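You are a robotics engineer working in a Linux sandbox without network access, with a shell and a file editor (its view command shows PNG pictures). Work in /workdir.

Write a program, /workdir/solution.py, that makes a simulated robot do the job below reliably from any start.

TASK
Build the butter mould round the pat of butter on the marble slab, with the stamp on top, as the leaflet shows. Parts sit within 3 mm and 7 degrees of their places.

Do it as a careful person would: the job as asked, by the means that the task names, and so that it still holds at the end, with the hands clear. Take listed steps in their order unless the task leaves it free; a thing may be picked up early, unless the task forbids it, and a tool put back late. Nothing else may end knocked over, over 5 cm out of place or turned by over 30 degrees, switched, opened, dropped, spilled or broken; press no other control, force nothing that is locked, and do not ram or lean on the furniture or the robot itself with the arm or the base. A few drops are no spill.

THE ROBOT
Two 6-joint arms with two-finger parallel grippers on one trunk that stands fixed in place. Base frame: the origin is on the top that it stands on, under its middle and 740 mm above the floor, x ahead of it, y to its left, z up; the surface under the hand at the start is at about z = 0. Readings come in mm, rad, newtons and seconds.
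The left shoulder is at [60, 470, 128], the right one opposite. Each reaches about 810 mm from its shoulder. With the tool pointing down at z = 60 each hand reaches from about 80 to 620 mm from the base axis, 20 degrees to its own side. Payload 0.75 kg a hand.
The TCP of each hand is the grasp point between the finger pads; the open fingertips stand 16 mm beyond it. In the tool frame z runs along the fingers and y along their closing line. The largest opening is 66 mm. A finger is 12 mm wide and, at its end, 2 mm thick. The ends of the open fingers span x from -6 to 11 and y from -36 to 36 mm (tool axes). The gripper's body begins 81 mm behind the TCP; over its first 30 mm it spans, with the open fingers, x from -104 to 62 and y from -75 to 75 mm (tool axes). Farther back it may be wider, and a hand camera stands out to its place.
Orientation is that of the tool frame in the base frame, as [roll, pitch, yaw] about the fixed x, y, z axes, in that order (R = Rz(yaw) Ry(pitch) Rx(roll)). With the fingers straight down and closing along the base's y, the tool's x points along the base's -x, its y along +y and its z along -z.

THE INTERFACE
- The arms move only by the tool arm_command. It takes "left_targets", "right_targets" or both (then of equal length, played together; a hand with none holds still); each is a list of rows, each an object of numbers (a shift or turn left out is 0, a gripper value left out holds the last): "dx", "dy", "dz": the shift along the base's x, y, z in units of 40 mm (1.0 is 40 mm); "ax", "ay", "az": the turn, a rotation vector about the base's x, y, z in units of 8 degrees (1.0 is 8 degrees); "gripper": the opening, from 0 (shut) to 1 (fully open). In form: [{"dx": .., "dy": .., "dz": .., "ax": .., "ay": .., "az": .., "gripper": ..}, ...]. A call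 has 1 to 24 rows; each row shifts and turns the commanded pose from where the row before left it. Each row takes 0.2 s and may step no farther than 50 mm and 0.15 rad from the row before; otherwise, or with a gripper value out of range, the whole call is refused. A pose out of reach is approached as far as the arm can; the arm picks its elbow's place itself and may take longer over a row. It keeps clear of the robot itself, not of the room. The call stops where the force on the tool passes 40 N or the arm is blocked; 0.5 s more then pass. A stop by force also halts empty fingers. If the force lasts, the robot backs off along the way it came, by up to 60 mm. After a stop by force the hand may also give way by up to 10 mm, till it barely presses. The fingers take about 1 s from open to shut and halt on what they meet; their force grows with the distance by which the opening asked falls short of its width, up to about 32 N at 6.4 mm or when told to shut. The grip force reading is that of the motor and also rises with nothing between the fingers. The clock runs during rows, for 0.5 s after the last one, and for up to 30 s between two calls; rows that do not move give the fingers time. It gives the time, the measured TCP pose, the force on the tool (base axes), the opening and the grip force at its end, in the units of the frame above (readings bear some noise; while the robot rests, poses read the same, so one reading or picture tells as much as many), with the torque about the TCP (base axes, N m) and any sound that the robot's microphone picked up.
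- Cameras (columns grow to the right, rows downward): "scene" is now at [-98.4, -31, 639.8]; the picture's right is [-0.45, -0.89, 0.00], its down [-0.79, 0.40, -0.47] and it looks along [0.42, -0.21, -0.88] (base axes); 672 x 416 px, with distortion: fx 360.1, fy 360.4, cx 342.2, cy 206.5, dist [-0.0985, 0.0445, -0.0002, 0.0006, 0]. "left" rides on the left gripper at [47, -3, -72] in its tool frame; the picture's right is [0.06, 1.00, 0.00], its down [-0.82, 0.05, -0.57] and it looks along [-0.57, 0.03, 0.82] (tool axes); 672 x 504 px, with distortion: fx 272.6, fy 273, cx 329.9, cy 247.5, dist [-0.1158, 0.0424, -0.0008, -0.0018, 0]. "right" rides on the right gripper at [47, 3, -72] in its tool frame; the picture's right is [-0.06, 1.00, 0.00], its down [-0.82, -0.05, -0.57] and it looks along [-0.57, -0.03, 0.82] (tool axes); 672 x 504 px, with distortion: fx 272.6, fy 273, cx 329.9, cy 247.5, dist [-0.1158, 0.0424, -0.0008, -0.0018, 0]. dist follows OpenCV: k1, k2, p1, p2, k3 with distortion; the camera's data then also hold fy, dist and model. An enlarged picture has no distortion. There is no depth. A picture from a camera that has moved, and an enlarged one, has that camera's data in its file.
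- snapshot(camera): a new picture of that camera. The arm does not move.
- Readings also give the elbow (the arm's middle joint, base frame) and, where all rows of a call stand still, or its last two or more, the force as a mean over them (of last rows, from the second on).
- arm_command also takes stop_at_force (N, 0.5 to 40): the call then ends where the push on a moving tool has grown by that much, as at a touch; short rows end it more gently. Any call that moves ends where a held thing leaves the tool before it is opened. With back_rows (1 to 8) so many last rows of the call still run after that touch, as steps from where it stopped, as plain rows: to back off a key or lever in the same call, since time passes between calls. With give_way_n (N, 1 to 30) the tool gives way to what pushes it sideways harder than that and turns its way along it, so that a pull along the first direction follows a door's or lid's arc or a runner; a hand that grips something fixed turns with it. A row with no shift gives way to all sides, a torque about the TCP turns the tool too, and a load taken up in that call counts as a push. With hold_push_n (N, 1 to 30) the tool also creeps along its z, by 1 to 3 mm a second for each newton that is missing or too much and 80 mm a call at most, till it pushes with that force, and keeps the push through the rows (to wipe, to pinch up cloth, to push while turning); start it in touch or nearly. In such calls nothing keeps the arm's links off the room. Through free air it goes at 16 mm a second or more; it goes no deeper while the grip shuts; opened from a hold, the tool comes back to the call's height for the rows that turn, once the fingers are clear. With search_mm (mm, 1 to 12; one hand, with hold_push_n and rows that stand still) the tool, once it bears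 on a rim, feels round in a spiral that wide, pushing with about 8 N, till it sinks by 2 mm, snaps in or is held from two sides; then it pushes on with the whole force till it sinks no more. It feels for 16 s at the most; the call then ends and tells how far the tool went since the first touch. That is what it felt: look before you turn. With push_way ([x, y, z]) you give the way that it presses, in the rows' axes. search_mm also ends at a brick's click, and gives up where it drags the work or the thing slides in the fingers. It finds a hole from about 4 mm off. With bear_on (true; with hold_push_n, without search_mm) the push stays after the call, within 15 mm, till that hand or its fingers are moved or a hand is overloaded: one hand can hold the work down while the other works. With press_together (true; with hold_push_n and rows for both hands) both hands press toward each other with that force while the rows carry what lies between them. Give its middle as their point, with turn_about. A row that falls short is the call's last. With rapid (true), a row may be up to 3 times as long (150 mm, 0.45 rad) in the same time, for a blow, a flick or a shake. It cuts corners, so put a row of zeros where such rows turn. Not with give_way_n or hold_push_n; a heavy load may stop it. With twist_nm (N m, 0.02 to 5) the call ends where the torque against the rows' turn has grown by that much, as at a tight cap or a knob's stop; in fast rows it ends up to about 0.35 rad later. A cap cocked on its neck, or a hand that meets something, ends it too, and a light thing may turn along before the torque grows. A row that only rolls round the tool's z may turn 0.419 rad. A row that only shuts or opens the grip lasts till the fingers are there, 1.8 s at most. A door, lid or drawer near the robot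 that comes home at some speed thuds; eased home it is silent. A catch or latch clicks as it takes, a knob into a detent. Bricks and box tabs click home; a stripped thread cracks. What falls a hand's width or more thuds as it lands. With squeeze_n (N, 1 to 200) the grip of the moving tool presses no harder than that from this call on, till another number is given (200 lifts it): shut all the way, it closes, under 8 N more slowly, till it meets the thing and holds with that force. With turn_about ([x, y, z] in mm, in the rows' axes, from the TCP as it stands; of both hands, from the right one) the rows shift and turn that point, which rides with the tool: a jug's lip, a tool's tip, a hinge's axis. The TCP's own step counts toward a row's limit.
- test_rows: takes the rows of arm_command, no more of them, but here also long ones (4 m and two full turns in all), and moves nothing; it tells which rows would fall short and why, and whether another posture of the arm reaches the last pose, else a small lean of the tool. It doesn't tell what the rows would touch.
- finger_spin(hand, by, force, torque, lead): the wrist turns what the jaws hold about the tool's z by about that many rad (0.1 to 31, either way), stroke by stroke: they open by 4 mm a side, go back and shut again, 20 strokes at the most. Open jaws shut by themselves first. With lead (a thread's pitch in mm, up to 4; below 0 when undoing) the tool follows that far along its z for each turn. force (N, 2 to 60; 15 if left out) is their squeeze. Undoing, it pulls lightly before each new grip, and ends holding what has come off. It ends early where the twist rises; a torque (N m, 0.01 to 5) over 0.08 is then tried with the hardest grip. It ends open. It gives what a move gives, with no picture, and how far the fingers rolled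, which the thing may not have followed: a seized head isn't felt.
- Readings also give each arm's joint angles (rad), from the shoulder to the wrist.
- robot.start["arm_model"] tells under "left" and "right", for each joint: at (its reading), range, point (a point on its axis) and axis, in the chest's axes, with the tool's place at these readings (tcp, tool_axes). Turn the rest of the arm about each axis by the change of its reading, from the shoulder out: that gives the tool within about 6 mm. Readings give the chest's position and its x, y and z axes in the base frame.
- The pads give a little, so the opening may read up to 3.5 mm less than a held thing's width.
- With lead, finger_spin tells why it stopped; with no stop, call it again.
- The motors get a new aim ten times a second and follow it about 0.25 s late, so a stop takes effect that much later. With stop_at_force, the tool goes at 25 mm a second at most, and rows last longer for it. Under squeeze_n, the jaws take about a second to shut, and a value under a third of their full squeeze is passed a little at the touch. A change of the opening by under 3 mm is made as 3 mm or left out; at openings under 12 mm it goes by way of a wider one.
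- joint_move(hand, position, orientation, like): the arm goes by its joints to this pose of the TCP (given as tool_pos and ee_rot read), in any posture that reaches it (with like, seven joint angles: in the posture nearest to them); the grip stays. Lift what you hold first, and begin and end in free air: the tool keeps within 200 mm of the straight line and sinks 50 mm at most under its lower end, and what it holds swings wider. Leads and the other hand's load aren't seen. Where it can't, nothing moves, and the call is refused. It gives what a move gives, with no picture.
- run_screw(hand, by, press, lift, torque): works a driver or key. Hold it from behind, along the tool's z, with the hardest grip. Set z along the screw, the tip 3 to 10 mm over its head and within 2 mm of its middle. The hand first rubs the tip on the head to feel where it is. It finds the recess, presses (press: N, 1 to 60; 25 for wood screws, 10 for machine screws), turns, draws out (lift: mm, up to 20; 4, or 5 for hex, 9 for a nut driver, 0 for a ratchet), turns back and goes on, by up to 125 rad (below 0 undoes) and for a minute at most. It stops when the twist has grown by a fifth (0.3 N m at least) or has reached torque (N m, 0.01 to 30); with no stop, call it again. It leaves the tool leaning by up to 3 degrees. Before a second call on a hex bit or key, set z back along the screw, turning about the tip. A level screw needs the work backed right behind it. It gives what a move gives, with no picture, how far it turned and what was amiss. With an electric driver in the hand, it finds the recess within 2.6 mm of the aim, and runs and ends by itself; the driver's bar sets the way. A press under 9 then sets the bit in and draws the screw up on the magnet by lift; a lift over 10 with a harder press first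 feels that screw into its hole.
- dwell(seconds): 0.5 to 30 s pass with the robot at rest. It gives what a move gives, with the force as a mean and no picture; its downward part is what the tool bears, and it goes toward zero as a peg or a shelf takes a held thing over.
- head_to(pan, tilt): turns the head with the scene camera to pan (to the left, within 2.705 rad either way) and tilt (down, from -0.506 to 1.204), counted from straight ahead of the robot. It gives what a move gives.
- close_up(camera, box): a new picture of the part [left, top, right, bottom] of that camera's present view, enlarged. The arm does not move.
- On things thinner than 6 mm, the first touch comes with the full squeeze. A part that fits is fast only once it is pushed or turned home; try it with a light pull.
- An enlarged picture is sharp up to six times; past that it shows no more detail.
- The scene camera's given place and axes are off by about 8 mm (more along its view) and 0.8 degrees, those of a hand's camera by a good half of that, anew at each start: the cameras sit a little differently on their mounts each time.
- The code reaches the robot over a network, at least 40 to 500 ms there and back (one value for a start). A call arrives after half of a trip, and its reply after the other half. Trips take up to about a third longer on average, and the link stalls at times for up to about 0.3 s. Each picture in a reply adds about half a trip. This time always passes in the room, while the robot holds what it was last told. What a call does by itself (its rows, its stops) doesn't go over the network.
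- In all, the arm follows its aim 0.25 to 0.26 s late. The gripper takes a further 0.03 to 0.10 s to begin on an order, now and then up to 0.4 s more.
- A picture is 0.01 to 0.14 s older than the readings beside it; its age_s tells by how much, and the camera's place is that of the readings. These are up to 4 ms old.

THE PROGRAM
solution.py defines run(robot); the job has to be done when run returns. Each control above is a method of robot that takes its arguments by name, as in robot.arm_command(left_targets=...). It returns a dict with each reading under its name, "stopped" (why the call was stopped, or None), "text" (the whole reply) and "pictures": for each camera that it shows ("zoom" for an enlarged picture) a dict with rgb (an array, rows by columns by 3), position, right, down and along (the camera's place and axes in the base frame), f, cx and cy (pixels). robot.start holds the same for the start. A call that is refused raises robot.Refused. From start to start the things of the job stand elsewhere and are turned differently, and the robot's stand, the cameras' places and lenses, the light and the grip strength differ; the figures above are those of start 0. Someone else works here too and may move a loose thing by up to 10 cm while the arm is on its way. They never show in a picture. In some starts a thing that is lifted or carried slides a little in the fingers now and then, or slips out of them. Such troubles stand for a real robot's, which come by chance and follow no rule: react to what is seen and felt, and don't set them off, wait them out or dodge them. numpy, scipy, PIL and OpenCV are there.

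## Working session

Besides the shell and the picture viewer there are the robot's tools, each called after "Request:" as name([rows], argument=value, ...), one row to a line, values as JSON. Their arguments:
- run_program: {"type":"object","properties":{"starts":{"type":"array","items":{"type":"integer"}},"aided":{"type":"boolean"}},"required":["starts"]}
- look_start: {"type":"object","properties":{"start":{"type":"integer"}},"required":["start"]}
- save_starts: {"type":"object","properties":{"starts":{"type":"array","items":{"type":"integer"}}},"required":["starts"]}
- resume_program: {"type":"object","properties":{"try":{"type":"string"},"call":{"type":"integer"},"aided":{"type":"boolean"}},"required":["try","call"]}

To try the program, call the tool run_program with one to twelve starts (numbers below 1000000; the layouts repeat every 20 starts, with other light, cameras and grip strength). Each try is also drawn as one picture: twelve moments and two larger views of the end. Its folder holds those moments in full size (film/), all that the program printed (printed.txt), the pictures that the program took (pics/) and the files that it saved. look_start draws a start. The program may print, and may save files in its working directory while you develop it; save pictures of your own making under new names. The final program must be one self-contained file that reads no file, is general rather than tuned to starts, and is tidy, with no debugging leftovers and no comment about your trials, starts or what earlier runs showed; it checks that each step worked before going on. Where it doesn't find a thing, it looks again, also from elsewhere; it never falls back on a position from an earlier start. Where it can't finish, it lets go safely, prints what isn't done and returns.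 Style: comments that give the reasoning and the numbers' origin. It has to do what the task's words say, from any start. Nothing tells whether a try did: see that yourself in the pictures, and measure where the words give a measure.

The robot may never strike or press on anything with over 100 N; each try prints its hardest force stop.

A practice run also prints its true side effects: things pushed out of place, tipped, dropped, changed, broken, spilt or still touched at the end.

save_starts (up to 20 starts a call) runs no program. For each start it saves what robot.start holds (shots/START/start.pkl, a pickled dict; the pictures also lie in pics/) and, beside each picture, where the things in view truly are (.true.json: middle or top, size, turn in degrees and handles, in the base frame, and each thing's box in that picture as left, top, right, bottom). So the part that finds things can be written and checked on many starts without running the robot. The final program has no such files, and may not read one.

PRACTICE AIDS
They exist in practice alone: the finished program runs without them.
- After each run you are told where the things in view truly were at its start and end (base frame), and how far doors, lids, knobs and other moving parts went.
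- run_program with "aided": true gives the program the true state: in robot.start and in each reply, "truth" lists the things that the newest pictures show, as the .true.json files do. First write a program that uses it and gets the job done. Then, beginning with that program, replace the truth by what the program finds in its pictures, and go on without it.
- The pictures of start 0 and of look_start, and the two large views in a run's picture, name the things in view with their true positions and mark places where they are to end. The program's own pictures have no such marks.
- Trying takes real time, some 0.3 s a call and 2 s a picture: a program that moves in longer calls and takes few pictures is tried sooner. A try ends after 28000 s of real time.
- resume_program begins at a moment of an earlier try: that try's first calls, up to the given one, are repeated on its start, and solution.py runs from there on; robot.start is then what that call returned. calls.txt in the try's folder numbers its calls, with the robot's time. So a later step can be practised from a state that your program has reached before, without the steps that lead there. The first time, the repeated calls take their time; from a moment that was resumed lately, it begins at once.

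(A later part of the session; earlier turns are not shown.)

```bash
cd /workdir && cat dev/d_kin.py dev/e_find.py dev/f_arm.py
```

```text
from c_fit import *
# ======================================================================
# The arm's joints
# ======================================================================
ALONG_X = pose(turn=(0, -np.pi / 2, 0)) @ np.diag([-1.0, 1, -1, 1])     # the tool, stretched out along +x


def turn_about(axis, angle):
    c, s, T = np.cos(angle), np.sin(angle), np.eye(4)
    i, j = (axis + 1) % 3, (axis + 2) % 3
    T[i, i], T[i, j], T[j, i], T[j, j] = c, -s, s, c
    return T


class Joints:
    """Waist, upper arm (from upright), elbow (from straight), and the roll, pitch and roll of the wrist."""

    def __init__(self, model, chest):
        points = np.array(model["point"], float)
        self.shoulder = points[1] + chest
        self.upper = np.linalg.norm(points[3] - points[1])
        self.fore = np.linalg.norm(points[5] - points[3])
        self.hand = np.linalg.norm(np.array(model["tcp"]) - points[5])

    def frames(self, q):
        """The poses of the elbow, the wrist and the tool."""
        T = flat(*self.shoulder) @ turn_about(2, q[0]) @ turn_about(1, q[1] - np.pi / 2)
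        elbow = T @ flat(self.upper, 0) @ turn_about(1, q[2])
        wrist = elbow @ flat(self.fore, 0) @ turn_about(0, q[3]) @ turn_about(1, q[4]) @ turn_about(0, q[5])
        return elbow, wrist, wrist @ flat(self.hand, 0) @ ALONG_X

    def tool(self, q):
        return self.frames(q)[2]

    def solve(self, T):
        """The joint angles for a tool pose, elbow up; the elbow comes out straight if it is too far."""
        d = T[:3, 3] - self.hand * T[:3, 2] - self.shoulder
        far = np.linalg.norm(d)
        bend = min(1.0, (far ** 2 - self.upper ** 2 - self.fore ** 2) / (2 * self.upper * self.fore))
        waist, elbow = np.arctan2(d[1], d[0]), np.arccos(bend)
        upper = np.arccos(d[2] / far) - np.arctan2(self.fore * np.sin(elbow), self.upper + self.fore * bend)
        W = (turn_about(2, waist) @ turn_about(1, upper + elbow - np.pi / 2)).T @ T @ ALONG_X.T
        return np.array([waist, upper, elbow, np.arctan2(W[1, 0], -W[2, 0]), np.arccos(np.clip(W[0, 0], -1, 1)),
                         np.arctan2(W[0, 1], W[0, 2])])
from d_kin import *
# ======================================================================
# Finding things in a whole picture
# ======================================================================
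BLUE, PALE, DARK, BROWN, YELLOW = range(5)
FAMILY = np.array([BLUE, PALE, DARK, BROWN, BROWN, YELLOW, DARK, DARK, PALE, PALE])     # of each material
WORK_AREA = np.array([(-120, -480), (600, 480)])        # x and y, from and to: where the hands can work


def in_work_area(points):
    return np.all((points[..., :2] > WORK_AREA[0]) & (points[..., :2] < WORK_AREA[1]), -1)


def colour_families(view):
    """One mask for each family of colours.  The table is the bluest large area and gives the reference."""
    tints = tint(cv2.GaussianBlur(view.rgb, (0, 0), 0.6))
    warmth = tints[..., 0] + tints[..., 1]
    tints = tints - np.median(tints[warmth < np.percentile(warmth, 15)], 0)
    shades = np.vstack([TINTS, (0.0, 0.0, -0.13), (0.46, 0.55, -0.25)])       # and table and wood in shadow
    family = np.r_[FAMILY, BLUE, BROWN][np.linalg.norm(tints[:, :, None] - shades, axis=3).argmin(2)]
    return [(family == k).astype(np.float32) for k in range(5)]


def pattern(view, pieces, T):
    """The picture that a group of (shape, pose) pieces at T would make: its corner, and its families."""
    eye = view.camera.place[:3, 3]
    order = sorted(pieces[1:], key=lambda p: -np.linalg.norm(apply(T @ p[1], p[0].middle) - eye))
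    hulls = [(view.project(apply(T @ at, s.corners)), FAMILY[s.colour])
             for shape, at in pieces[:1] + order for s in shape.solids]
    everything = np.vstack([h for h, _ in hulls])
    corner = np.floor(everything.min(0)).astype(int) - 5
    canvas = np.full((np.ceil(everything.max(0)).astype(int) + 6 - corner)[::-1], 255, np.uint8)
    for points, family in hulls:
        hull = cv2.convexHull(np.round((points - corner - 0.5) * 16).astype(np.int32))
        cv2.fillConvexPoly(canvas, hull, int(family), cv2.LINE_8, 4)
    return corner, canvas


def match_around(view, masks, pieces, family, spot, yaws, radius):
    """The best (score, pose) for each yaw within radius px of a spot on the table; 1 is a perfect match.

    Matching colours count for a pose, and the main family running on beyond the outline against it.
    """
    pad, out = 400, []
    centre = view.project([*spot, 0])
    for yaw in yaws:
        corner, canvas = pattern(view, pieces, flat(*spot, 0, yaw))
        ring = (cv2.dilate(np.uint8(canvas != 255), np.ones((7, 7))) > 0) & (canvas == 255)
        (x, y), (h, w) = corner + pad - radius, canvas.shape
        if min(x, y) < 0 or y + h + 2 * radius > masks[0].shape[0] or x + w + 2 * radius > masks[0].shape[1]:
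            continue
        families, score = [k for k in np.unique(canvas) if k != 255], 0
        for k in families:
            weight = (canvas == k) / np.sum(canvas == k)
            weight = weight * (1 if len(families) == 1 else 0.7 if k == family else 0.3 / (len(families) - 1))
            if k == family and BLUE not in families:
                weight = weight - 0.6 * ring / ring.sum()
            score = score + cv2.matchTemplate(masks[k][y:y + h + 2 * radius, x:x + w + 2 * radius],
                                              weight.astype(np.float32), cv2.TM_CCORR)
        _, best, _, at = cv2.minMaxLoc(score)
        there = view.on_level([centre + np.array(at) - radius], 0)[0]
        if in_work_area(there):
            out.append((best, flat(*there, yaw)))
    return out


def candidates(view, masks, pieces, family, yaws, keep=4):
    """The likeliest poses on the table of a group of pieces, best first, as (score, pose)."""
    area = min(np.sum(pattern(view, pieces, flat(300, 0, 0, yaw))[1] == family) for yaw in (0, np.pi / 2))
    # Seeds: a grid of spots round which there is enough of the right colour.
    window = int(1.5 * np.sqrt(area)) + 24
    amount = cv2.boxFilter(masks[family], -1, (window, window), normalize=False)
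    spots = np.array(list(itertools.product(*(np.arange(a, b, 70) for a, b in WORK_AREA.T))), float)
    height = np.mean([apply(at, shape.middle)[2] for shape, at in pieces])
    px = view.project(np.c_[spots, np.full(len(spots), height)])
    padded = [np.pad(m, 400) for m in masks]
    found = []
    for spot, p in zip(spots, px):
        if view.inside(p) and amount[int(p[1]), int(p[0])] > 0.25 * area:
            radius = int(42 * view.focal[0] / np.linalg.norm(np.r_[spot, 0] - view.camera.place[:3, 3]))
            found += sorted(match_around(view, padded, pieces, family, spot, yaws, radius), key=lambda c: -c[0])[:2]
    best = []
    for _, T in sorted(found, key=lambda c: -c[0]):
        if len(best) < keep and all(np.linalg.norm(offset(T, other) * (1, 1, 1, 0, 0, 60)) > 30 for _, other in best):
            finer = yaw_of(T) + np.arange(-8, 9, 2) * DEG
            best.append(max(match_around(view, padded, pieces, family, T[:2, 3], finer, 8) or [(0, T)],
                            key=lambda c: c[0]))
    return sorted(best, key=lambda c: -c[0])


def unexplained(view, family, bodies):
    """For each pixel, how it speaks for a missing part of this colour being there.

    It is 1 where the colour shows and no known thing accounts for it, and -1 where it doesn't show;
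    less than that where a tall thing might hide the part.
    """
    h, w = view.rgb.shape[:2]
    eye, rays = view.camera.place[:3, 3], view.rays(np.stack(np.meshgrid(np.arange(w), np.arange(h)), -1))
    depth, colour, _ = cast(eye, rays, bodies)
    met = eye + rays * depth[:, None]
    counts = (FAMILY[colour] != family) & ~np.isin(colour, (PAPER, ROBOT)) & in_work_area(met)
    shows = colour_families(view)[family].ravel() > 0
    return np.float32(counts * np.where(shows, 1, np.where(met[:, 2] > 26, -0.3, -1))).reshape(h, w)


def stray_spots(view, shape, bodies):
    """Where the view shows most of a part's colour that no known thing accounts for; up to three places."""
    evidence = np.float32(unexplained(view, FAMILY[shape.colour], bodies) > 0)
    evidence = cv2.morphologyEx(evidence, cv2.MORPH_OPEN, np.ones((3, 3)))
    spots, px_per_mm = [], view.focal[0] / view.camera.place[2, 3]
    for _ in range(3):
        _, most, _, at = cv2.minMaxLoc(cv2.GaussianBlur(evidence, (0, 0), 20 * px_per_mm))
        if most > 0.1:
            spots.append(view.on_level([at], 20)[0])
            cv2.circle(evidence, at, int(shape.radius * px_per_mm), 0, -1)
    return spots


def stray_poses(view, shape, bodies, spot):
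    """Up to four unlike poses in which a part near this spot could make the outline that shows.

    Its silhouettes in all attitudes, 15 degrees apart, are laid over the picture; the best are then
    fitted by their edges, which also gives the distance.
    """
    small = view.shrunk(3)
    evidence, found = np.pad(unexplained(small, FAMILY[shape.colour], bodies), 60), []
    half = np.arange(-90, 90, 15) * DEG
    for angles in itertools.product(2 * np.r_[half, half + 7.5 * DEG] if shape is STAMP_SHAPE else half, half, half):
        T = pose(turn=Rotation.from_euler("xyz", angles).as_rotvec()) @ pose(-shape.middle)
        height = 8 - apply(T, shape.corners)[:, 2].min()
        T = flat(*spot[:2], height) @ T
        corner, canvas = pattern(small, [(shape, np.eye(4))], T)
        if np.all(canvas.shape < np.array(evidence.shape)):
            _, score, _, at = cv2.minMaxLoc(cv2.matchTemplate(evidence, np.float32(canvas != 255), cv2.TM_CCORR))
            there = small.on_level([small.project([*spot[:2], height]) + at - 60 - corner], height)[0]
            found.append((score, flat(*there[:2] - spot[:2]) @ T))
    poses, best = [], []
    for _, T in sorted(found, key=lambda c: -c[0])[:40]:
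        body = Body("stray", shape, T)
        tie = Tie(body, T, (8, 8, 20), 10, about=pose(shape.middle) @ inv(pose(turn=turn_of(T))))
        fit = Fit([view], [body], bodies + [body], [tie]).solve((30, 22, 15, 10, 6, 4, 3))
        poses.append((fit.merit(body), body.T))
    for merit, T in sorted(poses, key=lambda p: -p[0]):
        outlines = [np.sort(apply(P, shape.solids[0].corners), 0) for P in [T] + best]
        if merit > 0 and all(np.abs(outlines[0] - other).max() > 6 for other in outlines[1:]):
            best.append(T)
    return best[:4]


def half_turns(shape):
    """The four poses in which a box has the same outline."""
    return [pose(shape.middle, np.pi * axis) @ pose(-shape.middle) for axis in np.vstack([np.zeros(3), np.eye(3)])]


def marks_shown(view, T, bodies):
    """How much the view speaks for a long side's marks being where they would be with the side at T."""
    points, eye = apply(T, SIDE_MARKS[:, :3]), view.camera.place[:3, 3]
    across, face = unit(SIDE_MARKS[:, 3:6]) @ T[:3, :3].T, SIDE_MARKS[:, 6:] @ T[:3, :3].T
    rays = unit(points - eye)
    px = view.project(points[:, None] + np.arange(-2.4, 2.5, 0.4)[:, None] * across[:, None])
    open_to_view = (np.sum(rays * face, 1) < -0.2) & view.inside(px, 2).all(1)
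    open_to_view &= cast(eye, rays, bodies)[0] > np.linalg.norm(points - eye, axis=1) - 3
    light = np.log(view.colours(px)[..., 0] + 6)
    step = np.abs(light[:, 2:] - light[:, :-2]).max(1)      # the wood's grain alone makes less than 0.06
    return float(np.sum(open_to_view * (np.minimum(step, 0.18) - 0.07)))


def align(view, hand, things, riding, step=6, reach=16):
    """Turn the hand about its camera till the things' colours fall on those of its picture.

    This takes out the errors that are too large for the edges; 'riding' is what moves with the hand.
    """
    h, w = (n // step for n in view.rgb.shape[:2])
    grid = np.stack(np.meshgrid(np.arange(-reach, w + reach), np.arange(-reach, h + reach)), -1)
    pixels, eye, start = (grid + 0.5) * step - 0.5, view.camera.place[:3, 3], hand.T
    own = (cast(eye, view.rays(pixels), riding)[2] >= 0).reshape(grid.shape[:2])[reach:-reach, reach:-reach]
    free = 1 - cv2.dilate(np.uint8(own), np.ones((3, 3)))
    masks = [cv2.resize(m, (w, h), interpolation=cv2.INTER_AREA) * free for m in colour_families(view)]
    about, tried = view.camera.mount, []
    for roll in np.array([0, -3, 3, -6, 6]) * DEG:
        hand.T = start @ about @ flat(0, 0, 0, roll) @ inv(about)
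        family = FAMILY[cast(eye, view.rays(pixels), things)[1]].reshape(grid.shape[:2])
        score = sum(cv2.matchTemplate(np.float32(family == k), masks[k], cv2.TM_CCORR) for k in range(5))
        _, best, _, at = cv2.minMaxLoc(score)
        right, down = (np.array(at) - reach) * step / view.focal
        tried.append((best, hand.T @ about @ pose(turn=(-0.85 * down, 0.85 * right, 0)) @ inv(about)))
    hand.T = max(tried, key=lambda t: t[0])[1]


HALF_TURN, FULL_TURN = np.arange(0, 180, 10) * DEG, np.arange(0, 360, 10) * DEG
# The leaflet is known by the foot of its card, with table before and beside it.
LEAFLET_FOOT = Shape([box(span(450), (-112, -60), (0, 0.1), TABLE),
                      Solid([(x, y, z + dz) for x in span(420) for y, z in ((-96.5, 0), (-80.5, 30)) for dz in (0, 0.1)],
                            PAPER)])
from e_find import *
# ======================================================================
# Moving an arm
# ======================================================================
DOWN = np.diag([-1.0, 1, -1, 1])        # fingers down, the camera behind them on the -x side
FULL_OPENING = 66.0
# The ranges of the robot's arm model in the angles of Joints, less about 6 degrees for the errors of
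# the readings.  The elbow stays 28 degrees short of straight, and the wrist off its straight pose.
LOWEST = np.array([-2.9, -1.4, 0.49, -2.0, 0.3, -2.85])
HIGHEST = np.array([2.9, 1.32, 2.75, 2.0, 2.09, 2.85])
# Turning a joint back costs a jump of the command by twice its play: not worth it for less than this.
WORTH_TURNING = np.array([1.0, 4.0, 1.5, 2.0, 2.0, 2.5]) / 1000
LIMB = Shape([box((0, 300), span(70), span(76), ROBOT)])


class Setback(Exception):
    """A step didn't go as meant; the job looks at the table again and goes on from what it finds."""


def camera_pose(picture):
    T = pose(picture["position"])
    T[:3, :3] = Rotation.from_matrix(np.c_[picture["right"], picture["down"], picture["along"]]).as_matrix()
    return T


class Arm:
    """An arm, with what has been learnt of its errors.

    skew: offsets of the six joints and of the shoulder's place, between readings and pictures.
    sag, play: a joint rests at its command + sag - play * (the way it last went).
    """

    def __init__(self, robot, name):
        self.robot, self.name = robot, name
        self.joints = Joints(robot.start["arm_model"][name], np.array(robot.start["chest position"]))
        self.side = np.sign(self.joints.shoulder[1])
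        self.skew = np.zeros(9)
        self.skew_doubt = np.diag(np.r_[np.array([1, 1, 1, 2.5, 2.5, 2.5]) * DEG, 10, 10, 3] ** 2)
        self.lag = np.c_[np.zeros(6), np.array([2.5, 13, 4, 3, 4, 2.5]) / 1000]       # sag and play
        self.lag_doubt = np.array([np.diag([0.03, 0.3 * p]) ** 2 for p in self.lag[:, 1]])
        self.way = np.zeros(6)
        self.hand = Body(name + " hand", PALM)
        self.fingers = [Body(name + " finger", FINGERS[s], parent=self.hand) for s in (-1, 1)]
        self.limbs = [Body(name + " limb", LIMB) for _ in range(2)]
        self.bodies = [self.hand] + self.fingers + self.limbs
        self.load, self.hold, self.troubles = None, None, 0      # what it holds, how, and the setbacks with it
        self.seen = self.located = False        # whether pictures have shown the hand, and its camera's mount
        self.take(robot.start)
        mount = inv(self.read) @ camera_pose(robot.start["pictures"][name])
        self.camera = Body(name + " camera", parent=self.hand, mount=mount)
        self.command, self.wanted, self.last_seen = self.read, self.hand.T, self.q

    @property
    def slipped(self):
        """The fingers have shut on where the load was; its width reads up to 3.5 mm low."""
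        return self.load is not None and self.width < max(3, self.hold.width - 15)

    def true_pose(self, q):
        return flat(*self.skew[6:]) @ self.joints.tool(q + self.skew[:6])

    def angles(self, T):
        """The readings at which the hand truly is at T."""
        return self.joints.solve(flat(*-self.skew[6:]) @ T) - self.skew[:6]

    def reaches(self, T):
        q = self.angles(T)
        return bool(np.all((q > LOWEST) & (q < HIGHEST)) and q[2] + self.skew[2] > 0.3)

    def take(self, reply):
        """Bring the model of the arm, and of what it holds, up to these readings."""
        self.read = pose(reply[self.name + "_tool_pos"])
        self.read[:3, :3] = Rotation.from_euler("xyz", reply[self.name + "_ee_rot"]).as_matrix()
        self.q, self.width = self.joints.solve(self.read), reply[self.name + "_width"]
        self.upthrust = reply[self.name + "_force"][2]      # the joints' friction alone makes up to 5 N of it
        before, self.hand.T = self.hand.T, self.true_pose(self.q)
        if self.load is not None:
            self.load.T = self.hand.T @ inv(before) @ self.load.T
        for side, finger in zip((-1, 1), self.fingers):
            finger.mount = flat(0, side * self.width / 2)
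        elbow = self.joints.frames(self.q)[0]
        self.limbs[0].T = elbow @ turn_about(1, -self.q[2]) @ flat(-self.joints.upper, 0)
        self.limbs[1].T = elbow

    def skew_slopes(self):
        """How the hand's pose depends on the skew, which gets less sure the farther the arm has gone."""
        gone = min(1.0, 0.06 + np.linalg.norm(self.q - self.last_seen))
        doubt = self.skew_doubt + np.diag(np.r_[np.full(6, 0.007), np.full(3, 1.5)] ** 2) * gone
        T = self.true_pose(self.q)
        J = [offset(T, self.true_pose(self.q + 1e-4 * e)) / 1e-4 for e in np.eye(6)]
        return np.c_[np.array(J).T, np.vstack([T[:3, :3].T, np.zeros((3, 3))])], doubt

    def tie(self, slack=1.0):
        """Where the readings put the hand; most of the doubt is a turn about the wrist."""
        J, doubt = self.skew_slopes()
        wrist = flat(0, 0, -self.joints.hand)
        spread = 1.5 * slack * np.sqrt(np.diag(twist_map(wrist) @ J @ doubt @ J.T @ twist_map(wrist).T))
        return Tie(self.hand, self.true_pose(self.q), spread[:3], spread[3:] / DEG, about=wrist)

    def learn(self, noise):
        """Take in the hand's pose as pictures have just shown it, with this covariance (a Kalman step)."""
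        J, doubt = self.skew_slopes()
        gain = doubt @ J.T @ np.linalg.inv(J @ doubt @ J.T + noise)
        self.skew_doubt = doubt - gain @ J @ doubt
        # The fit has weighed the readings already, so the skew takes up the whole difference.
        gain = doubt @ J.T @ np.linalg.inv(J @ doubt @ J.T)
        for _ in range(3):
            self.skew = self.skew + gain @ offset(self.true_pose(self.q), self.hand.T)
        self.last_seen, self.seen = self.q, True

    def learn_lag(self, before, command, travel):
        """Take in where each joint has come to rest against its command (a Kalman step for each).

        The sag wanders as the command travels (mm), most in the elbow, and changes with the posture.
        """
        wander = np.array([2, 2.5, 4, 1.5, 3, 2]) / 1000 * min(1, 0.4 + travel / 60)
        self.lag_doubt[:, 0, 0] += wander ** 2 + 0.012 ** 2 * min(np.linalg.norm(self.q - before), 1) ** 2
        for j in range(6):
            h = np.array([1, -self.way[j]])
            miss = self.q[j] - command[j] - h @ self.lag[j]
            # A joint that stood still tells something only if it should have moved.
            if (self.q[j] - before[j]) * self.way[j] > 0.001 or miss * self.way[j] < 0:
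                gain = self.lag_doubt[j] @ h / (h @ self.lag_doubt[j] @ h + 0.002 ** 2)
                self.lag[j] += gain * miss
                self.lag_doubt[j] -= np.outer(gain, h @ self.lag_doubt[j])
        self.lag[:, 1] = np.clip(self.lag[:, 1], 0.001, 0.03)

    def rows_to(self, T):
        """The rows, each within the robot's limits, that take the command on to T."""
        step = np.r_[T[:3, 3] - self.command[:3, 3], turn_of(T @ inv(self.command))]
        n = int(max(np.linalg.norm(step[:3]) / 48, np.linalg.norm(step[3:]) / 0.145)) + 1
        self.command = T
        values = step / n / np.repeat((40, 8 * DEG), 3)
        return [dict(zip(("dx", "dy", "dz", "ax", "ay", "az"), map(float, values)))] * n

    def send(self, rows, **options):
        for first in range(0, len(rows), 24):
            reply = self.robot.arm_command(**{self.name + "_targets": rows[first:first + 24]}, **options)
            self.take(reply)
            trouble = reply["stopped"] or next((key for key in reply if "out of reach" in key), None)
            if self.slipped:
                trouble = trouble or "its fingers are empty"
            if trouble:
                # The robot now commands the pose that it has got to.
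                self.command, self.wanted = self.read, self.hand.T
                self.lag[:, 0], self.lag_doubt[:, 0, 0] = 0, 0.02 ** 2
                raise Setback(f"the {self.name} arm stopped: {trouble}")

    def follow(self, path, touching=False, rest=0, **options):
        """Go through a list of joint readings, one a row, the first being where the way starts.

        Each joint's command leads by its play, so that it arrives in spite of its friction.
        """
        rows, before, turned, travel = [], self.q, path[0].copy(), 0
        for k, q in enumerate(path[1:], 1):
            ahead = path[min(k + 3, len(path) - 1)]
            moves = ((ahead - turned) * self.way > 0) | (np.abs(ahead - turned) > WORTH_TURNING)
            self.way[moves], turned[moves] = np.sign(ahead - turned)[moves], ahead[moves]
            command = q - self.lag[:, 0] + self.lag[:, 1] * self.way
            T = self.joints.tool(command)
            travel += np.linalg.norm((T - self.command)[:3, 3])
            rows += self.rows_to(T)
        self.send(rows + [{}] * rest, **options)
        self.wanted = self.true_pose(path[-1])
        if not touching:
            self.learn_lag(before, command, travel)

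    def move(self, T, speed=40.0, touching=False, **options):
        """Take the hand straight to T at up to this speed (mm/s); it ends slowly, as that scatters less.

        In touch with something the way starts at the last aim, so that the push is kept.
        """
        start = self.wanted if touching else self.hand.T
        step = offset(start, T)
        length = max(np.linalg.norm(step[:3]), 200 * np.linalg.norm(step[3:]), 0.01)
        left = [0.0]
        while left[-1] < length:
            left.append(left[-1] + min(0.2 * speed, 0.5 + 0.8 * left[-1]))
        path = [self.angles(blend(T, start, d / left[-1])) for d in reversed(left)]
        self.follow(path if touching else [self.q] + path[1:], touching, **options)

    def swing(self, stations):
        """Go by the joints through the given readings, starting and ending softly."""
        marks = np.array([self.q] + list(stations))
        fine = np.vstack([np.linspace(a, b, 20, endpoint=False) for a, b in zip(marks, marks[1:])] + [marks[-1]])
        tools = [self.joints.tool(q) for q in fine]
        steps = np.array([offset(a, b) for a, b in zip(tools, tools[1:])])
        # A row takes 0.2 s: at most 200 mm/s and 0.65 rad/s.
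        effort = np.r_[0, np.cumsum(np.maximum(np.linalg.norm(steps[:, :3], axis=1) / 40,
                                               np.linalg.norm(steps[:, 3:], axis=1) / 0.13) + 1e-6)]
        pace = np.r_[0.2, 0.5, 0.8, np.ones(max(0, int(np.ceil(effort[-1] - 3)))), 0.7, 0.45, 0.25, 0.1]
        at = np.r_[0, np.cumsum(pace)] / pace.sum() * effort[-1]
        self.follow(list(np.array([np.interp(at, effort, fine[:, j]) for j in range(6)]).T), rest=1)

    def ease(self):
        """Take the joints' commands to where they rest, so that the hand doesn't spring when it comes free."""
        self.way, self.wanted = np.zeros(6), self.hand.T
        self.send(self.rows_to(self.joints.tool(self.q - self.lag[:, 0])) + [{}])

    def grip(self, opening, **options):
        self.send([{"gripper": float(np.clip(opening / FULL_OPENING, 0, 1))}, {}], **options)
```

```bash
cd /workdir && cat dev/g_world.py
```

```text
from f_arm import *
from devbug import DEBUG
# ======================================================================
# The table and what is on it
# ======================================================================
HERE = np.eye(4)
FLIP = flat(0, 0, 0, np.pi)
PINCH = flat(3, 0, 8)       # the middle of the pads' last 15 mm, in the tool's frame
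# How far a thing may have gone since it was last seen: mm along, and degrees about, x, y and z.
ON_TABLE = (1.5, 1.5, 0.04), (0.03, 0.03, 1.0)
IN_SLOT = (0.6, 0.6, 0.3), (0.7, 0.7, 0.5)
SEATED = (1.0, 1.0, 0.4), (1.2, 1.2, 0.7)
LOOSE = (2.0, 2.0, 2.0), (2.5, 2.5, 2.5)
HELD = (1.0, 0.4, 1.0), (0.7, 2.0, 0.7)         # in the tool's axes: it swivels about the closing line
FIRM = (0.5, 0.3, 0.5), (0.5, 0.6, 0.5)         # held, while nothing pushes it


class Thing(Body):
    """A thing of the job.  It stands on, or is held by, the body 'on' (None: the table)."""

    def __init__(self, name, shape, on=None, T=None, leeway=ON_TABLE):
        super().__init__(name, shape, T)
        self.put(on, leeway)
        self.haunts = []        # where to look for it first if it gets lost, as (on, leeway, seat)

    @property
    def held(self):
        return self.leeway in (HELD, FIRM)

    @property
    def seat(self):
        """Its pose on what it stands on."""
        return self.T if self.on is None else inv(self.on.T) @ self.T

    @property
    def middle(self):
        return apply(self.T, self.shape.middle)

    def put(self, on, leeway, rest=None):
        """'rest' is a seat near which it must stay; that keeps the fit of a half-hidden part from drifting."""
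        self.on, self.leeway, self.rest = on, leeway, rest

    def tie(self, slack=1.0):
        about = inv(self.T) @ self.on.T @ PINCH if self.held else inv(pose(turn=turn_of(self.T)))
        return Tie(self, self.seat if self.rest is None else self.rest, *(slack * np.array(self.leeway)), self.on, about)


def resting(body, shift, turn):
    return Tie(body, body.T, (shift, shift, 0.04), (0.03, 0.03, turn))


class World:
    def __init__(self, robot):
        self.robot = robot
        self.arms = [Arm(robot, name) for name in ("left", "right")]
        self.head, self.head_given = Body("head camera"), HERE
        self.overview = self.gaze = None
        self.post, self.leaflet = Body("mast", POST), Body("leaflet", LEAFLET)
        self.slab, self.stamp = Thing("slab", SLAB), Thing("stamp", STAMP_SHAPE)
        # The pat lies 4 mm up in its dish, and the boards stand 8 mm up in the slots of their blocks.
        self.pat = Thing("pat of butter", PAT, T=flat(0, 0, 4))
        self.dish = Thing("dish", DISH_SHAPE, self.pat)
        blocks = Thing("long block", SIDE_BLOCK), Thing("small block", END_BLOCK)
        self.sides = [Thing("long side", SIDE, blocks[0], flat(0, y, 8), IN_SLOT) for y in (-28, 28)]
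        self.ends = [Thing("short end", END, blocks[1], flat(x, 0, 8), IN_SLOT) for x in (-27, 27)]
        self.parts = [*self.sides, *self.ends, self.pat, self.stamp]
        self.things = [self.slab, *blocks, *self.parts, self.dish]
        self.lost = set(self.things) | {self.leaflet}
        self.surveyed = False

    @property
    def known(self):
        return [b for b in self.things if b not in self.lost]

    @property
    def missing(self):
        return [b for b in [self.slab] + self.parts if b in self.lost]

    @property
    def fixtures(self):
        return [b for b in (self.post, self.leaflet) if b not in self.lost]

    @property
    def bodies(self):
        return self.known + self.fixtures + [b for arm in self.arms for b in arm.bodies]

    @property
    def holder(self):
        return next((arm for arm in self.arms if arm.load is not None), None)

    def other(self, arm):
        return self.arms[arm is self.arms[0]]

    def besides(self, thing):
        """All that stands on the table, but for this thing."""
        return [b for b in self.known + self.fixtures if b is not thing]

    def group(self, thing):
        return [thing] + [b for b in self.things if b.on is thing]

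    def over_slab(self, thing):
        """Some of the thing is over the area that the mould takes up, or within 5 mm of it."""
        points = apply(inv(self.slab.T) @ thing.T, thing.shape.wire)
        return thing not in self.lost and bool(np.all(np.abs(points[:, :2]) < (70, 41), 1).any())

    # ---------------------------------------------------------------- pictures
    def aim_head(self, pan, tilt=1.08):
        """Turn the head; by default it looks down at the middle of the hands' reach."""
        if (pan, tilt) != self.gaze:
            self.robot.head_to(pan=pan, tilt=tilt)
            self.robot.dwell(seconds=0.5)
        picture = self.robot.snapshot(camera="scene")["pictures"]["scene"]
        if (pan, tilt) != self.gaze:
            error, self.head_given = inv(self.head_given) @ self.head.T, camera_pose(picture)
            self.head.T = self.head_given @ error
        self.gaze, self.overview = (pan, tilt), View(picture, self.head)

    def close_up(self, things, margin=10):
        """An enlarged picture of these things from the head."""
        px = self.overview.project(np.vstack([apply(b.place, b.shape.corners) for b in things]))
        size = np.array(self.overview.rgb.shape[1::-1], float)
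        zoom = np.clip(np.min(size / (np.ptp(px, axis=0) + 2 * margin)), 1.2, 6)
        corner = np.clip((px.min(0) + px.max(0) - size / zoom) / 2, 0, size - size / zoom)
        reply = self.robot.close_up(camera="scene", box=[int(v) for v in np.r_[corner, corner + size / zoom]])
        return View(reply["pictures"]["zoom"], self.head)

    def hand_view(self, arm):
        return View(self.robot.snapshot(camera=arm.name)["pictures"][arm.name], arm.camera)

    def locate_camera(self, arm):
        """Find how a hand's camera sits on its mount from the open fingers in its picture."""
        view = self.hand_view(arm)
        view.camera = loose = Body("camera", T=arm.camera.place)
        fit = Fit([view], arm.fingers, arm.fingers, [Tie(loose, loose.T, (3, 3, 6), 0.4)])
        fit.solve((50, 35, 20, 12, 7, 4, 3))
        if all(fit.shows(finger) for finger in arm.fingers):
            arm.camera.mount, arm.located = inv(arm.hand.T) @ loose.T, True

    def fit_hand(self, arm, views, near, slack):
        """Fit the hand and the things near it to the pictures; with more slack the edges are sought farther off."""
        load, gone = arm.load, np.linalg.norm(arm.q - arm.last_seen)
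        # A load that has been carried some way may have slid in the fingers.
        ties = [arm.tie(slack)] + [b.tie(slack * (2 if b is load and gone > 0.08 else 1)) for b in self.known]
        if slack > 1 or gone > 0.3 or not arm.seen:
            riding = arm.bodies[:3] + [load] * (load is not None)
            grip = inv(arm.hand.T) @ riding[-1].place
            align(views[0], arm.hand, self.besides(load) + self.other(arm).bodies, riding)
            if load is not None:
                load.T = arm.hand.T @ grip
        return Fit(views, near, self.bodies, ties).solve((30, 18, 10, 6, 4, 3) if slack == 1 else (60, 40, 25, 15, 8, 5, 3))

    def near(self, arm, focus):
        return [b for b in self.known if b in focus or np.linalg.norm((b.T - arm.hand.T)[:2, 3]) < 260]

    def look(self, arm, focus):
        """Measure the hand and the things round it in one fit to the hand's and the head's pictures.

        The things in 'focus' have to show, and no neighbour may have gone.
        """
        views, near = [self.hand_view(arm), self.close_up(focus)], self.near(arm, focus)
        before = [(b, b.T) for b in self.known + [arm.hand]]
        for slack in (1, 3):
            fit = self.fit_hand(arm, views, near, slack)
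            good, total = sum((np.array(fit.support(b, views[0], 0.6)) for b in near if b is not arm.load), np.zeros(2))
            absent = [b for b in near if fit.misses(b, 0.5 if b in focus else 0.35, views[0] if b is arm.load else None)]
            DEBUG.look(self, arm, fit, views, near, absent)
            if (good >= 0.45 * total or total < 20) and not absent:
                return arm.learn(fit.doubt[fit.columns(arm.hand), fit.columns(arm.hand)])
            for body, T in before:
                body.T = T
        raise Setback("not seen where expected: " + (", ".join(b.name for b in absent) or "the hand"))

    # ---------------------------------------------------------------- finding
    def free_masks(self):
        """The colour masks of the overview, with the known things blotted out."""
        blot = np.ones(self.overview.rgb.shape[:2], np.uint8)
        for body in self.known:
            for solid in body.shape.solids:
                if FAMILY[solid.colour] in (BROWN, YELLOW):
                    px = self.overview.project(apply(body.T, solid.corners))
                    cv2.fillConvexPoly(blot, cv2.convexHull(np.round(px).astype(np.int32)), 0)
        return [m * blot for m in colour_families(self.overview)]

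    def behind_leaflet(self, T):
        x, y, _ = apply(inv(self.leaflet.T), T[:3, 3])
        return self.leaflet not in self.lost and y > -96 and abs(x) < 210 + 0.3 * (y + 96)

    def find(self, group):
        """Look for a thing on the table, with all that stands on it; the best matches are checked in close-ups."""
        origin = flat(*group[0].T[:2, 3], 0, yaw_of(group[0].T))
        pieces = [(b.shape, inv(origin) @ b.T) for b in group if b is not self.dish]
        family = FAMILY[pieces[0 if group[0] is self.slab else -1][0].colour]
        others = [b for b in self.bodies if b not in group]
        carrier = Body("group")
        riders = [Body(b.name, b.shape, parent=carrier, mount=inv(origin) @ b.T) for b in group]
        telling = [r for r in riders if r.shape.colour not in (BLOCK, ROBOT)] or riders
        head, first = self.head.T, len(self.known) == 0
        yaws = FULL_TURN if self.surveyed else HALF_TURN
        for score, T in candidates(self.overview, self.free_masks(), pieces, family, yaws, 5):
            if score < 0.45 or self.behind_leaflet(T):
                continue
            view = None
            for twist in (0, -18, 18):      # a small, round thing's yaw is unsure in the overview
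                carrier.T = T @ flat(0, 0, 0, twist * DEG)
                view = view or self.close_up(riders)
                # The first thing found also shows, by its size, how far off the camera is.
                ties = [resting(carrier, 6, 8)] + [Tie(self.head, head, (4, 4, 16), 0.4)] * first
                fit = Fit([view], riders, riders + others, ties).solve((45, 30, 20, 14, 9, 6, 4))
                DEBUG.fit(fit)
                if fit.shows(telling[0], 0.6, 1.0) and not any(fit.misses(r, 0.55) for r in telling):
                    for body, rider in zip(group, riders):
                        body.T = rider.place
                    self.lost -= set(group)
                    return view
                self.head.T = head
        return None

    def find_at_haunts(self, thing):
        last_seen = thing.T
        for on, leeway, seat in thing.haunts:
            if on not in self.lost:
                thing.put(on, leeway)
                thing.T = seat if on is None else on.T @ seat
                view = self.close_up([thing], 20)
                fit = Fit([view], [thing], self.bodies + [thing], [thing.tie(3)]).solve((30, 20, 12, 7, 4, 3))
                DEBUG.fit(fit)
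                taken = any(b.shape is thing.shape and np.linalg.norm(b.middle - thing.middle) < 8 for b in self.known)
                if fit.shows(thing, 0.7) and not taken:
                    self.lost.discard(thing)
                    return self.turn_right(thing, [view], 2 if leeway is not LOOSE else 4)
        thing.put(None, LOOSE)
        thing.T = last_seen

    def fit_guesses(self, thing, arm, views, guesses):
        """Fit the hand and the things from each of these poses of one thing, and keep the best; False if none holds."""
        bodies, tried = self.known + [arm.hand], []
        before = [b.T for b in bodies]
        for guess in guesses:
            thing.T = guess
            fit = self.fit_hand(arm, views, self.near(arm, [thing]), 3)
            DEBUG.look(self, arm, fit, views, fit.targets, [])
            DEBUG.say("guess", thing.middle, fit.merit(thing))
            in_table = apply(thing.T, thing.shape.corners)[:, 2].min() < -3
            if fit.shows(thing, 0.6, view=views[0]) and not fit.misses(thing, 0.5, views[1]) and not in_table:
                tried.append((sum(fit.merit(b) for b in fit.targets), [b.T for b in bodies], fit))
            for body, T in zip(bodies, before):
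                body.T = T
        if tried:
            _, poses, fit = max(tried, key=lambda t: t[0])
            for body, T in zip(bodies, poses):
                body.T = T
            arm.learn(fit.doubt[fit.columns(arm.hand), fit.columns(arm.hand)])
        return bool(tried)

    def inspect(self, arm):
        """Measure anew how a load sits in the fingers, where a push may have swivelled it far round."""
        load, pinch = arm.load, arm.hand.T @ PINCH
        load.put(arm.hand, HELD)
        guesses = [pinch @ turn_about(1, angle) @ inv(pinch) @ load.T for angle in np.arange(-60, 61, 10) * DEG]
        self.fit_guesses(load, arm, [self.hand_view(arm), self.close_up([load], 25)], guesses)
        DEBUG.say("inspect", offset(pinch, load.T @ inv(guesses[6]) @ pinch) * (1, 1, 1, 57.3, 57.3, 57.3))

    def recognise(self, thing, arm, spot):
        """Fit a lost part near a spot, in any attitude, to the pictures from the head and from the hand above it."""
        views = [self.hand_view(arm), self.close_up([Body("spot", thing.shape, flat(*spot[:2]))], 25)]
        guesses = [T for view in views for T in stray_poses(view, thing.shape, self.bodies, spot)]
        last_seen = thing.T
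        self.lost.discard(thing)
        if not self.fit_guesses(thing, arm, views, guesses):
            self.lost.add(thing)
            return False
        self.turn_right(thing, views, 4)
        thing.put(self.slab if self.over_slab(thing) else None, LOOSE)
        if thing is self.pat and self.dish.on is thing:
            self.follow_dish(last_seen)
        return True

    def follow_dish(self, last_seen):
        """A pat that was moved and is still at its old height has gone with its dish; else the dish has stayed."""
        if abs(self.pat.T[2, 3] - last_seen[2, 3]) < 2:
            self.dish.T = flat(*self.pat.T[:2, 3], 0, yaw_of(self.pat.T))
        else:
            self.dish.put(None, ON_TABLE)
        self.lost.discard(self.dish)

    def turn_right(self, thing, views, ways):
        """Of the poses that give the same outline, take the true one; with two 'ways' the thing is upright.

        A long side shows it by its marks.  The other boxes are alike all round: their top is taken to be
        what looks upward, or else toward the robot, from where the hands come.
        """
        poses = [thing.T @ turn for turn in half_turns(thing.shape)][::3 if ways == 2 else 1]
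        if thing.shape is SIDE:
            scores = [sum(marks_shown(view, T, self.bodies) for view in views) for T in poses]
            DEBUG.say("marks", np.array(scores))
            thing.T = poses[np.argmax(scores)]
        elif thing.shape is not STAMP_SHAPE and ways == 4:
            thing.T = max(poses, key=lambda T: T[2, 2] - 0.3 * T[0, 2])

    def find_leaflet(self):
        facing, foot = np.arange(-126, -53, 6) * DEG, flat(0, 96)
        for score, T in candidates(self.overview, self.free_masks(), [(LEAFLET_FOOT, foot)], PALE, facing, 2):
            card = Body("leaflet", LEAFLET, T @ foot)
            fit = Fit([self.overview], [card], [card] + self.known, [resting(card, 15, 4)])
            if score > 0.6 and fit.solve((20, 12, 7, 4)).shows(card, 0.4):
                self.leaflet.T = card.T
                self.lost.discard(self.leaflet)
                return

    def check(self, base):
        """See that a thing, and what stands on it, are still where they were; gives the picture."""
        group = [b for b in self.group(base) if b not in self.lost and b is not self.dish]
        view = self.close_up(group)
        before = [b.T for b in group]
        fit = Fit([view], group, self.bodies, [b.tie(2) for b in group]).solve((20, 12, 7, 4, 3))
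        DEBUG.fit(fit)
        gone = group if fit.misses(base) else list(filter(fit.misses, group))
        for thing, T in zip(group, before):
            if thing in gone:
                thing.T = T
                self.lost.add(thing)
        for thing in gone:
            thing.haunts = [(thing.on, thing.leeway, thing.seat)] + thing.haunts[:2]
        return view

    def survey(self):
        """Check what is known, and look for what is lost where it would stand of itself."""
        bases = [b for b in self.things if b.on is None]
        views = [self.check(base) for base in bases if base not in self.lost and base is not self.dish]
        for base in bases:
            if base in self.lost and base is not self.dish and not (self.surveyed and base in self.parts):
                group = [b for b in self.group(base) if b in self.lost]
                views.append(self.find(group) or (self.find([base]) if self.surveyed and len(group) > 1 else None))
            if base is self.slab and self.leaflet in self.lost:
                self.find_leaflet()
        views = [v for v in views if v is not None]
        if not self.surveyed and views:
            # The things' known sizes, and that they all stand on one table, correct the camera's pose.
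            ties = [Tie(self.head, self.head_given, (7, 7, 14), 0.8)]
            ties += [resting(b, 20, 2) if b.on is None else b.tie() for b in self.known]
            Fit(views, self.known, self.bodies, ties).solve((10, 7, 5, 4, 3))
            self.find_leaflet()
            self.surveyed = not self.missing
        for side in self.sides:
            if side.leeway is IN_SLOT and side not in self.lost:
                self.turn_right(side, views, 2)
```

```bash
cd /workdir && cat dev/h_plan.py
```

```text
from g_world import *
# ======================================================================
# Planning: grips, clearances and ways
# ======================================================================


def gap(a, b, enough=40.0):
    """About how far apart two bodies are (never overrated by much); at most 'enough'."""
    for one, other in ((a, b), (b, a)):
        T = inv(other.place) @ one.place
        if np.linalg.norm(apply(T, one.shape.middle) - other.shape.middle) > a.shape.radius + b.shape.radius + enough:
            break
        points = apply(T, one.shape.wire)
        corners = other.shape.corners
        points = points[np.all((points > corners.min(0) - enough) & (points < corners.max(0) + enough), 1)]
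        if len(points):
            heights = points @ other.shape.planes[:, :3].T + other.shape.planes[:, 3]
            enough = min(enough, np.maximum.reduceat(heights, other.shape.firsts, axis=1).min())
    return enough


def clearance(movers, obstacles):
    """The least gap between these bodies and the obstacles or the table."""
    least = min(apply(m.place, m.shape.corners)[:, 2].min() for m in movers)
    for mover, obstacle in itertools.product(movers, obstacles):
        least = gap(mover, obstacle, min(least, 40.0))
    return least


def hand_at(T, opening):
    """The palm and the two fingers of a hand at T."""
    return [Body("palm", PALM, T)] + [Body("finger", FINGERS[s], T @ flat(0, s * opening / 2)) for s in (-1, 1)]


def backed(T, distance):
    """A hand's pose, moved as nearly upward as its fingers allow: square to their closing line."""
    return flat(*distance * unit((0, 0, 1) - T[2, 1] * T[:3, 1])) @ T


def height_over(thing, T):
    """How far a hand at T has to be backed for its fingertips to be clear of the thing between them."""
    return next((d for d in range(0, 80, 2) if min(gap(f, thing) for f in hand_at(backed(T, d), 0)[1:]) > 0), 80)


# A way to hold a kind of thing: the tool's poses in the thing's frame, the width between the fingers and
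# their opening before, the squeeze (N), and a cost for being second best.
Hold = namedtuple("Hold", "grips width opening squeeze cost", defaults=(200, 0))


def from_above(height, yaws, most_tilt=48):
    """Grips on a thing's upright axis, closing along these yaws and tilted about the closing line (degrees)."""
    return [flat(0, 0, height, yaw * DEG) @ DOWN @ pose(turn=(0, tilt * DEG, 0)) @ inv(PINCH)
            for yaw in yaws for tilt in range(-most_tilt, most_tilt + 1, 6)]


# The fingertips stand 7.6 mm beyond the pinch.  On a long side they stay 4 mm above the pat's top, on
# an end 8 mm.  Soft food dents from about 7 N, and the pat weighs little over 1 N.
HOLDS = {SIDE: Hold(from_above(58, (0, 180)), 11, 30),
         END: Hold(from_above(52, (90, 270)), 8, 28),
         PAT: Hold(from_above(19, (0, 180)), 45, 66, squeeze=4),
         STAMP_SHAPE: Hold(from_above(44, range(0, 360, 30)), 27, 52)}


def spare_holds(shape):
    """Ways to take a part that has fallen over: from all round, across any width that the fingers span."""
    corners = shape.solids[0].corners if shape is STAMP_SHAPE else shape.corners        # the stamp by its plate
    size, middle, eye, holds = np.ptp(corners, axis=0), (corners.min(0) + corners.max(0)) / 2, np.eye(3), []
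    tips = np.array([(x, 0, 15.6) for x in (-1.4, 8.3)])
    # The fingertips stop short of the face that it lies on; by more only where they must.  A grip off the
    # middle leaves room for the other hand.
    for axis, short, aside in itertools.product(np.flatnonzero(size < 63), (1.2, 4.5), (0, -0.3, 0.3)):
        grips, longest = [], max({0, 1, 2} - {axis}, key=lambda k: size[k])
        for closing, angle in itertools.product((eye[axis], -eye[axis]), np.arange(0, 360, 10) * DEG):
            way = np.cos(angle) * eye[axis - 1] + np.sin(angle) * eye[axis - 2]
            T = pose(middle + aside * size * eye[longest])
            T[:3, :3] = np.c_[np.cross(closing, way), closing, way]
            T = T @ inv(PINCH)
            beyond = (apply(T, tips) - middle) * np.sign(way) - (size / 2 - short)
            grips.append(T @ flat(0, 0, -np.max(np.maximum(beyond, 0) / np.maximum(np.abs(way), 0.1))))
        opening = min(size[axis] + 20, FULL_OPENING)
        holds.append(Hold(grips, size[axis], opening, HOLDS[shape].squeeze, 2 * (short > 2) + (aside != 0)))
    return holds


SPARE_HOLDS = {shape: spare_holds(shape) for shape in HOLDS}
ABOVE = 40.0        # how far a thing is lifted straight out of its place, or comes straight down into it
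SPOT = Shape([prism([(65, 0), (65, 60)], ROBOT)])       # room to put any part down in
# One move: the arm takes the thing with this grip and brings it to the goal, which is final if 'direct'.
Plan = namedtuple("Plan", "cost arm thing hold grip goal direct", defaults=(None, False))


def strain(arm, T, margin=0.0):
    """How awkward a pose is for the arm: near a joint's limit, or tilted; infinite if out of reach."""
    tilt = np.arccos(np.clip(-T[2, 2], -1, 1))
    if tilt > 62 * DEG + 4 * margin:
        return np.inf
    q = arm.angles(T)
    room = np.minimum(q - LOWEST, HIGHEST - q)
    return np.inf if room.min() < -margin else float(np.sum(np.exp(-room / 0.2)) + (tilt / (43 * DEG)) ** 2)


def crowding(world, plan, T, opening, margin=0.0):
    """The cost of the hand's nearness to other things, with its part at T; infinite if it would touch."""
    palm, *fingers = hand_at(T @ plan.grip, opening)
    others, part = world.besides(plan.thing), Body("part", plan.thing.shape, T)
    room = min(clearance([palm], others + [part]) - 8, 4 * clearance(fingers, others) - 2)
    return np.inf if room < -margin or min(gap(f, part) for f in fingers) < -margin else 2 * np.exp(-room / 6)


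def as_held(arm):
    """The plan, without a goal, that stands for an arm's present grip."""
    return Plan(0, arm, arm.load, arm.hold, inv(arm.load.seat))


def takings(world, thing, holds, start):
    """The ways to take hold of a thing at 'start', as plans without a goal."""
    for arm, hold in itertools.product(world.arms, holds):
        for grip in hold.grips:
            T = start @ grip
            cost = hold.cost + strain(arm, T) if abs(T[2, 1]) < 0.75 else np.inf
            if np.isfinite(cost) and arm.reaches(backed(T, ABOVE)):
                yield Plan(cost, arm, thing, hold, grip)


def moves(world, thing, goals, passes, start=None):
    """The ways for either arm to take the thing, by its proper hold, to one of the goals; the easiest first.

    'passes' gives the poses that it goes through on its way to a goal.  It is taken at 'start'; without
    that, where it now is, and a thing in the hand keeps its grip.
    """
    holder, proper = world.holder if thing.held and start is None else None, HOLDS[thing.shape]
    start = thing.T if start is None else start
    options = [as_held(holder)] * (holder.hold is proper) if holder else takings(world, thing, [proper], start)
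    margin, count = 0.07 if holder else 0, itertools.count()       # a grip comes out a few degrees off its plan
    # Each check only adds cost, so the slow ones are made only for what is the best so far.
    queue = sorted((plan.cost, next(count), plan, False) for plan in options)
    while queue:
        cost, _, plan, checked = heapq.heappop(queue)
        if checked:
            yield plan._replace(cost=cost)
        elif plan.goal is None:
            cost += 0 if holder else crowding(world, plan, start, plan.hold.opening)
            for goal in goals if np.isfinite(cost) else []:
                more = 2 * strain(plan.arm, goal @ plan.grip, margin)
                if np.isfinite(more):
                    heapq.heappush(queue, (cost + more, next(count), plan._replace(goal=goal), False))
        elif all(np.isfinite(strain(plan.arm, P @ plan.grip, margin + 0.04)) for P in passes(plan.goal)):
            cost += crowding(world, plan, plan.goal, min(plan.hold.width + 10, FULL_OPENING), 6 * bool(holder))
            if np.isfinite(cost):
                heapq.heappush(queue, (cost, next(count), plan, True))


def plan_move(world, thing, goals, passes, start=None):
    """The easiest move to one of the goals in the mould; None if there is none."""
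    plan = next(moves(world, thing, goals, lambda goal: [goal @ P for P in passes], start), None)
    return plan and plan._replace(direct=True)


def free_spots(world, thing):
    """Places to put a part down for a while, those that both arms reach first."""
    spots = [flat(x, y) for x in range(140, 380, 40) for y in range(-200, 201, 40)]
    room = [clearance([Body("spot", SPOT, raised(T, 20))], world.besides(thing)) for T in spots]
    spots = [T for T, r in zip(spots, room) if r > min(5, max(room) - 1)]
    return sorted(spots, key=lambda T: np.hypot(T[0, 3] - 220, T[1, 3]))[:10]


def plan_relay(world, thing, goals, passes):
    """The first move for a thing that no arm can take to its goal in one: to a stop from which the way goes on.

    It is stood upright there.  Without any way on, the easiest stop has to do.
    """
    spots = free_spots(world, thing)
    if thing is world.pat and not any(map(world.over_slab, world.sides + world.ends + [world.stamp])):
        spots = [world.slab.T @ flat(x, 0, 24) for x in (0, -40, 40)]       # food belongs on the slab
    stops = [spot @ flat(0, 0, 0, yaw) for spot in spots for yaw in np.arange(0, 360, 30) * DEG]
    options = {}
    for first in moves(world, thing, stops, lambda stop: [raised(stop, ABOVE)]):
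        if id(first.goal) not in options:
            second = plan_move(world, thing, goals, passes, first.goal)
            options[id(first.goal)] = first._replace(cost=first.cost + (second.cost if second else 100))
        if sum(plan.cost < 100 for plan in options.values()) >= 20:
            break
    return min(options.values(), key=lambda plan: plan.cost, default=None)


def meeting(world, given, spots):
    """The easiest way for the other hand to take a thing, by its proper hold, out of the grip 'given'.

    The two tools make a V over a free spot, each leaning to its own side; the plan's goal is the thing's pose.
    """
    thing, taker, hold, options = given.thing, world.other(given.arm), HOLDS[given.thing.shape], []
    palm, *fingers = hand_at(given.grip, given.hold.opening)
    for grip in hold.grips:
        its_palm, *its_fingers = hand_at(grip, hold.opening)
        room = min(gap(a, b) - (6 if a in fingers and b in its_fingers else 18)
                   for a, b in itertools.product([palm] + fingers, [its_palm] + its_fingers))
        up, left = unit(-grip[:3, 2] - given.grip[:3, 2]), unit(given.grip[:3, 2] - grip[:3, 2]) * taker.side
        frame = pose(thing.shape.middle)
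        frame[:3, :3] = np.c_[np.cross(left, up), left, up]
        for spot, yaw, pitch in itertools.product(spots * bool(room > 0), (0, -0.5, 0.5), (0, -0.3, 0.3)):
            T = spot @ flat(0, 0, 130, yaw) @ turn_about(1, pitch) @ inv(frame)
            cost = strain(given.arm, T @ given.grip) + strain(taker, T @ grip) + strain(taker, backed(T @ grip, 80))
            options.append(Plan(cost + 2 * np.exp(-room / 6), taker, thing, hold, grip, T))
    for plan in sorted(options, key=lambda plan: plan.cost):
        hands = hand_at(plan.goal @ plan.grip, hold.opening) + hand_at(plan.goal @ given.grip, given.hold.opening)
        if np.isfinite(plan.cost) and clearance(hands, world.besides(thing)) > 30:
            return plan
    return None


def plan_handover(world, thing):
    """The next move for a part that has fallen over: one hand takes it as it lies, and the other from that one."""
    spots = free_spots(world, thing)[::3]
    if thing.held:
        return meeting(world, as_held(world.holder), spots)
    firsts = [plan._replace(cost=plan.cost + crowding(world, plan, thing.T, plan.hold.opening))
              for plan in takings(world, thing, SPARE_HOLDS[thing.shape], thing.T)]
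    for first in sorted(firsts, key=lambda plan: plan.cost):
        if np.isfinite(first.cost) and (second := meeting(world, first, spots)):
            return first._replace(goal=second.goal)
    return None


def route(world, arm, T, opening):
    """Joint readings by which the hand, with its load, gets to T well clear of everything."""
    obstacles = world.besides(arm.load) + world.other(arm).bodies

    def room(q):
        hand = arm.true_pose(q)
        movers = hand_at(hand, opening)
        if arm.load is not None:
            movers.append(Body("load", arm.load.shape, hand @ inv(arm.hand.T) @ arm.load.T))
        return clearance(movers, obstacles)

    def detour(q, rise, pull):
        hand = arm.true_pose(q)
        inward = unit(arm.joints.shoulder[:2] - hand[:2, 3])
        return np.clip(arm.angles(flat(*pull * inward, rise) @ hand), LOWEST, HIGHEST)

    start, end = arm.q, arm.angles(T)
    ends = [(arm.true_pose(q), room(q)) for q in (start, end)]
    best = (-np.inf, None)
    for rise, pull, lead in itertools.product((0, 30, 60, 100), (0, 40, 100), (0.12, 0)):
        stations = [detour(start + s * (end - start), rise, pull) for s in (lead, 1 - lead)] + [end]
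        spare = np.inf
        for a, b in zip([start] + stations, stations):
            for q in np.linspace(a, b, int(np.abs(b - a) @ (25, 25, 20, 10, 10, 5)) + 2)[1:]:
                # On the way the hand may be 2 cm off; near either end it is known as well as it is there.
                need = min([28] + [0.8 * r + 0.1 * np.linalg.norm(offset(E, arm.true_pose(q)) * (1, 1, 1, 100, 100, 100))
                                   for E, r in ends])
                spare = min(spare, room(q) - need)
            if spare < best[0]:
                break
        best = max(best, (spare, stations), key=lambda b: b[0])
        if spare > 0:
            break
    DEBUG.say("route", rise, pull, lead, round(best[0], 1), [round(r) for _, r in ends])
    if best[0] < -12 or ends[1][1] < 0:
        raise Setback(f"no clear way for the {arm.name} arm")
    return best[1]
```

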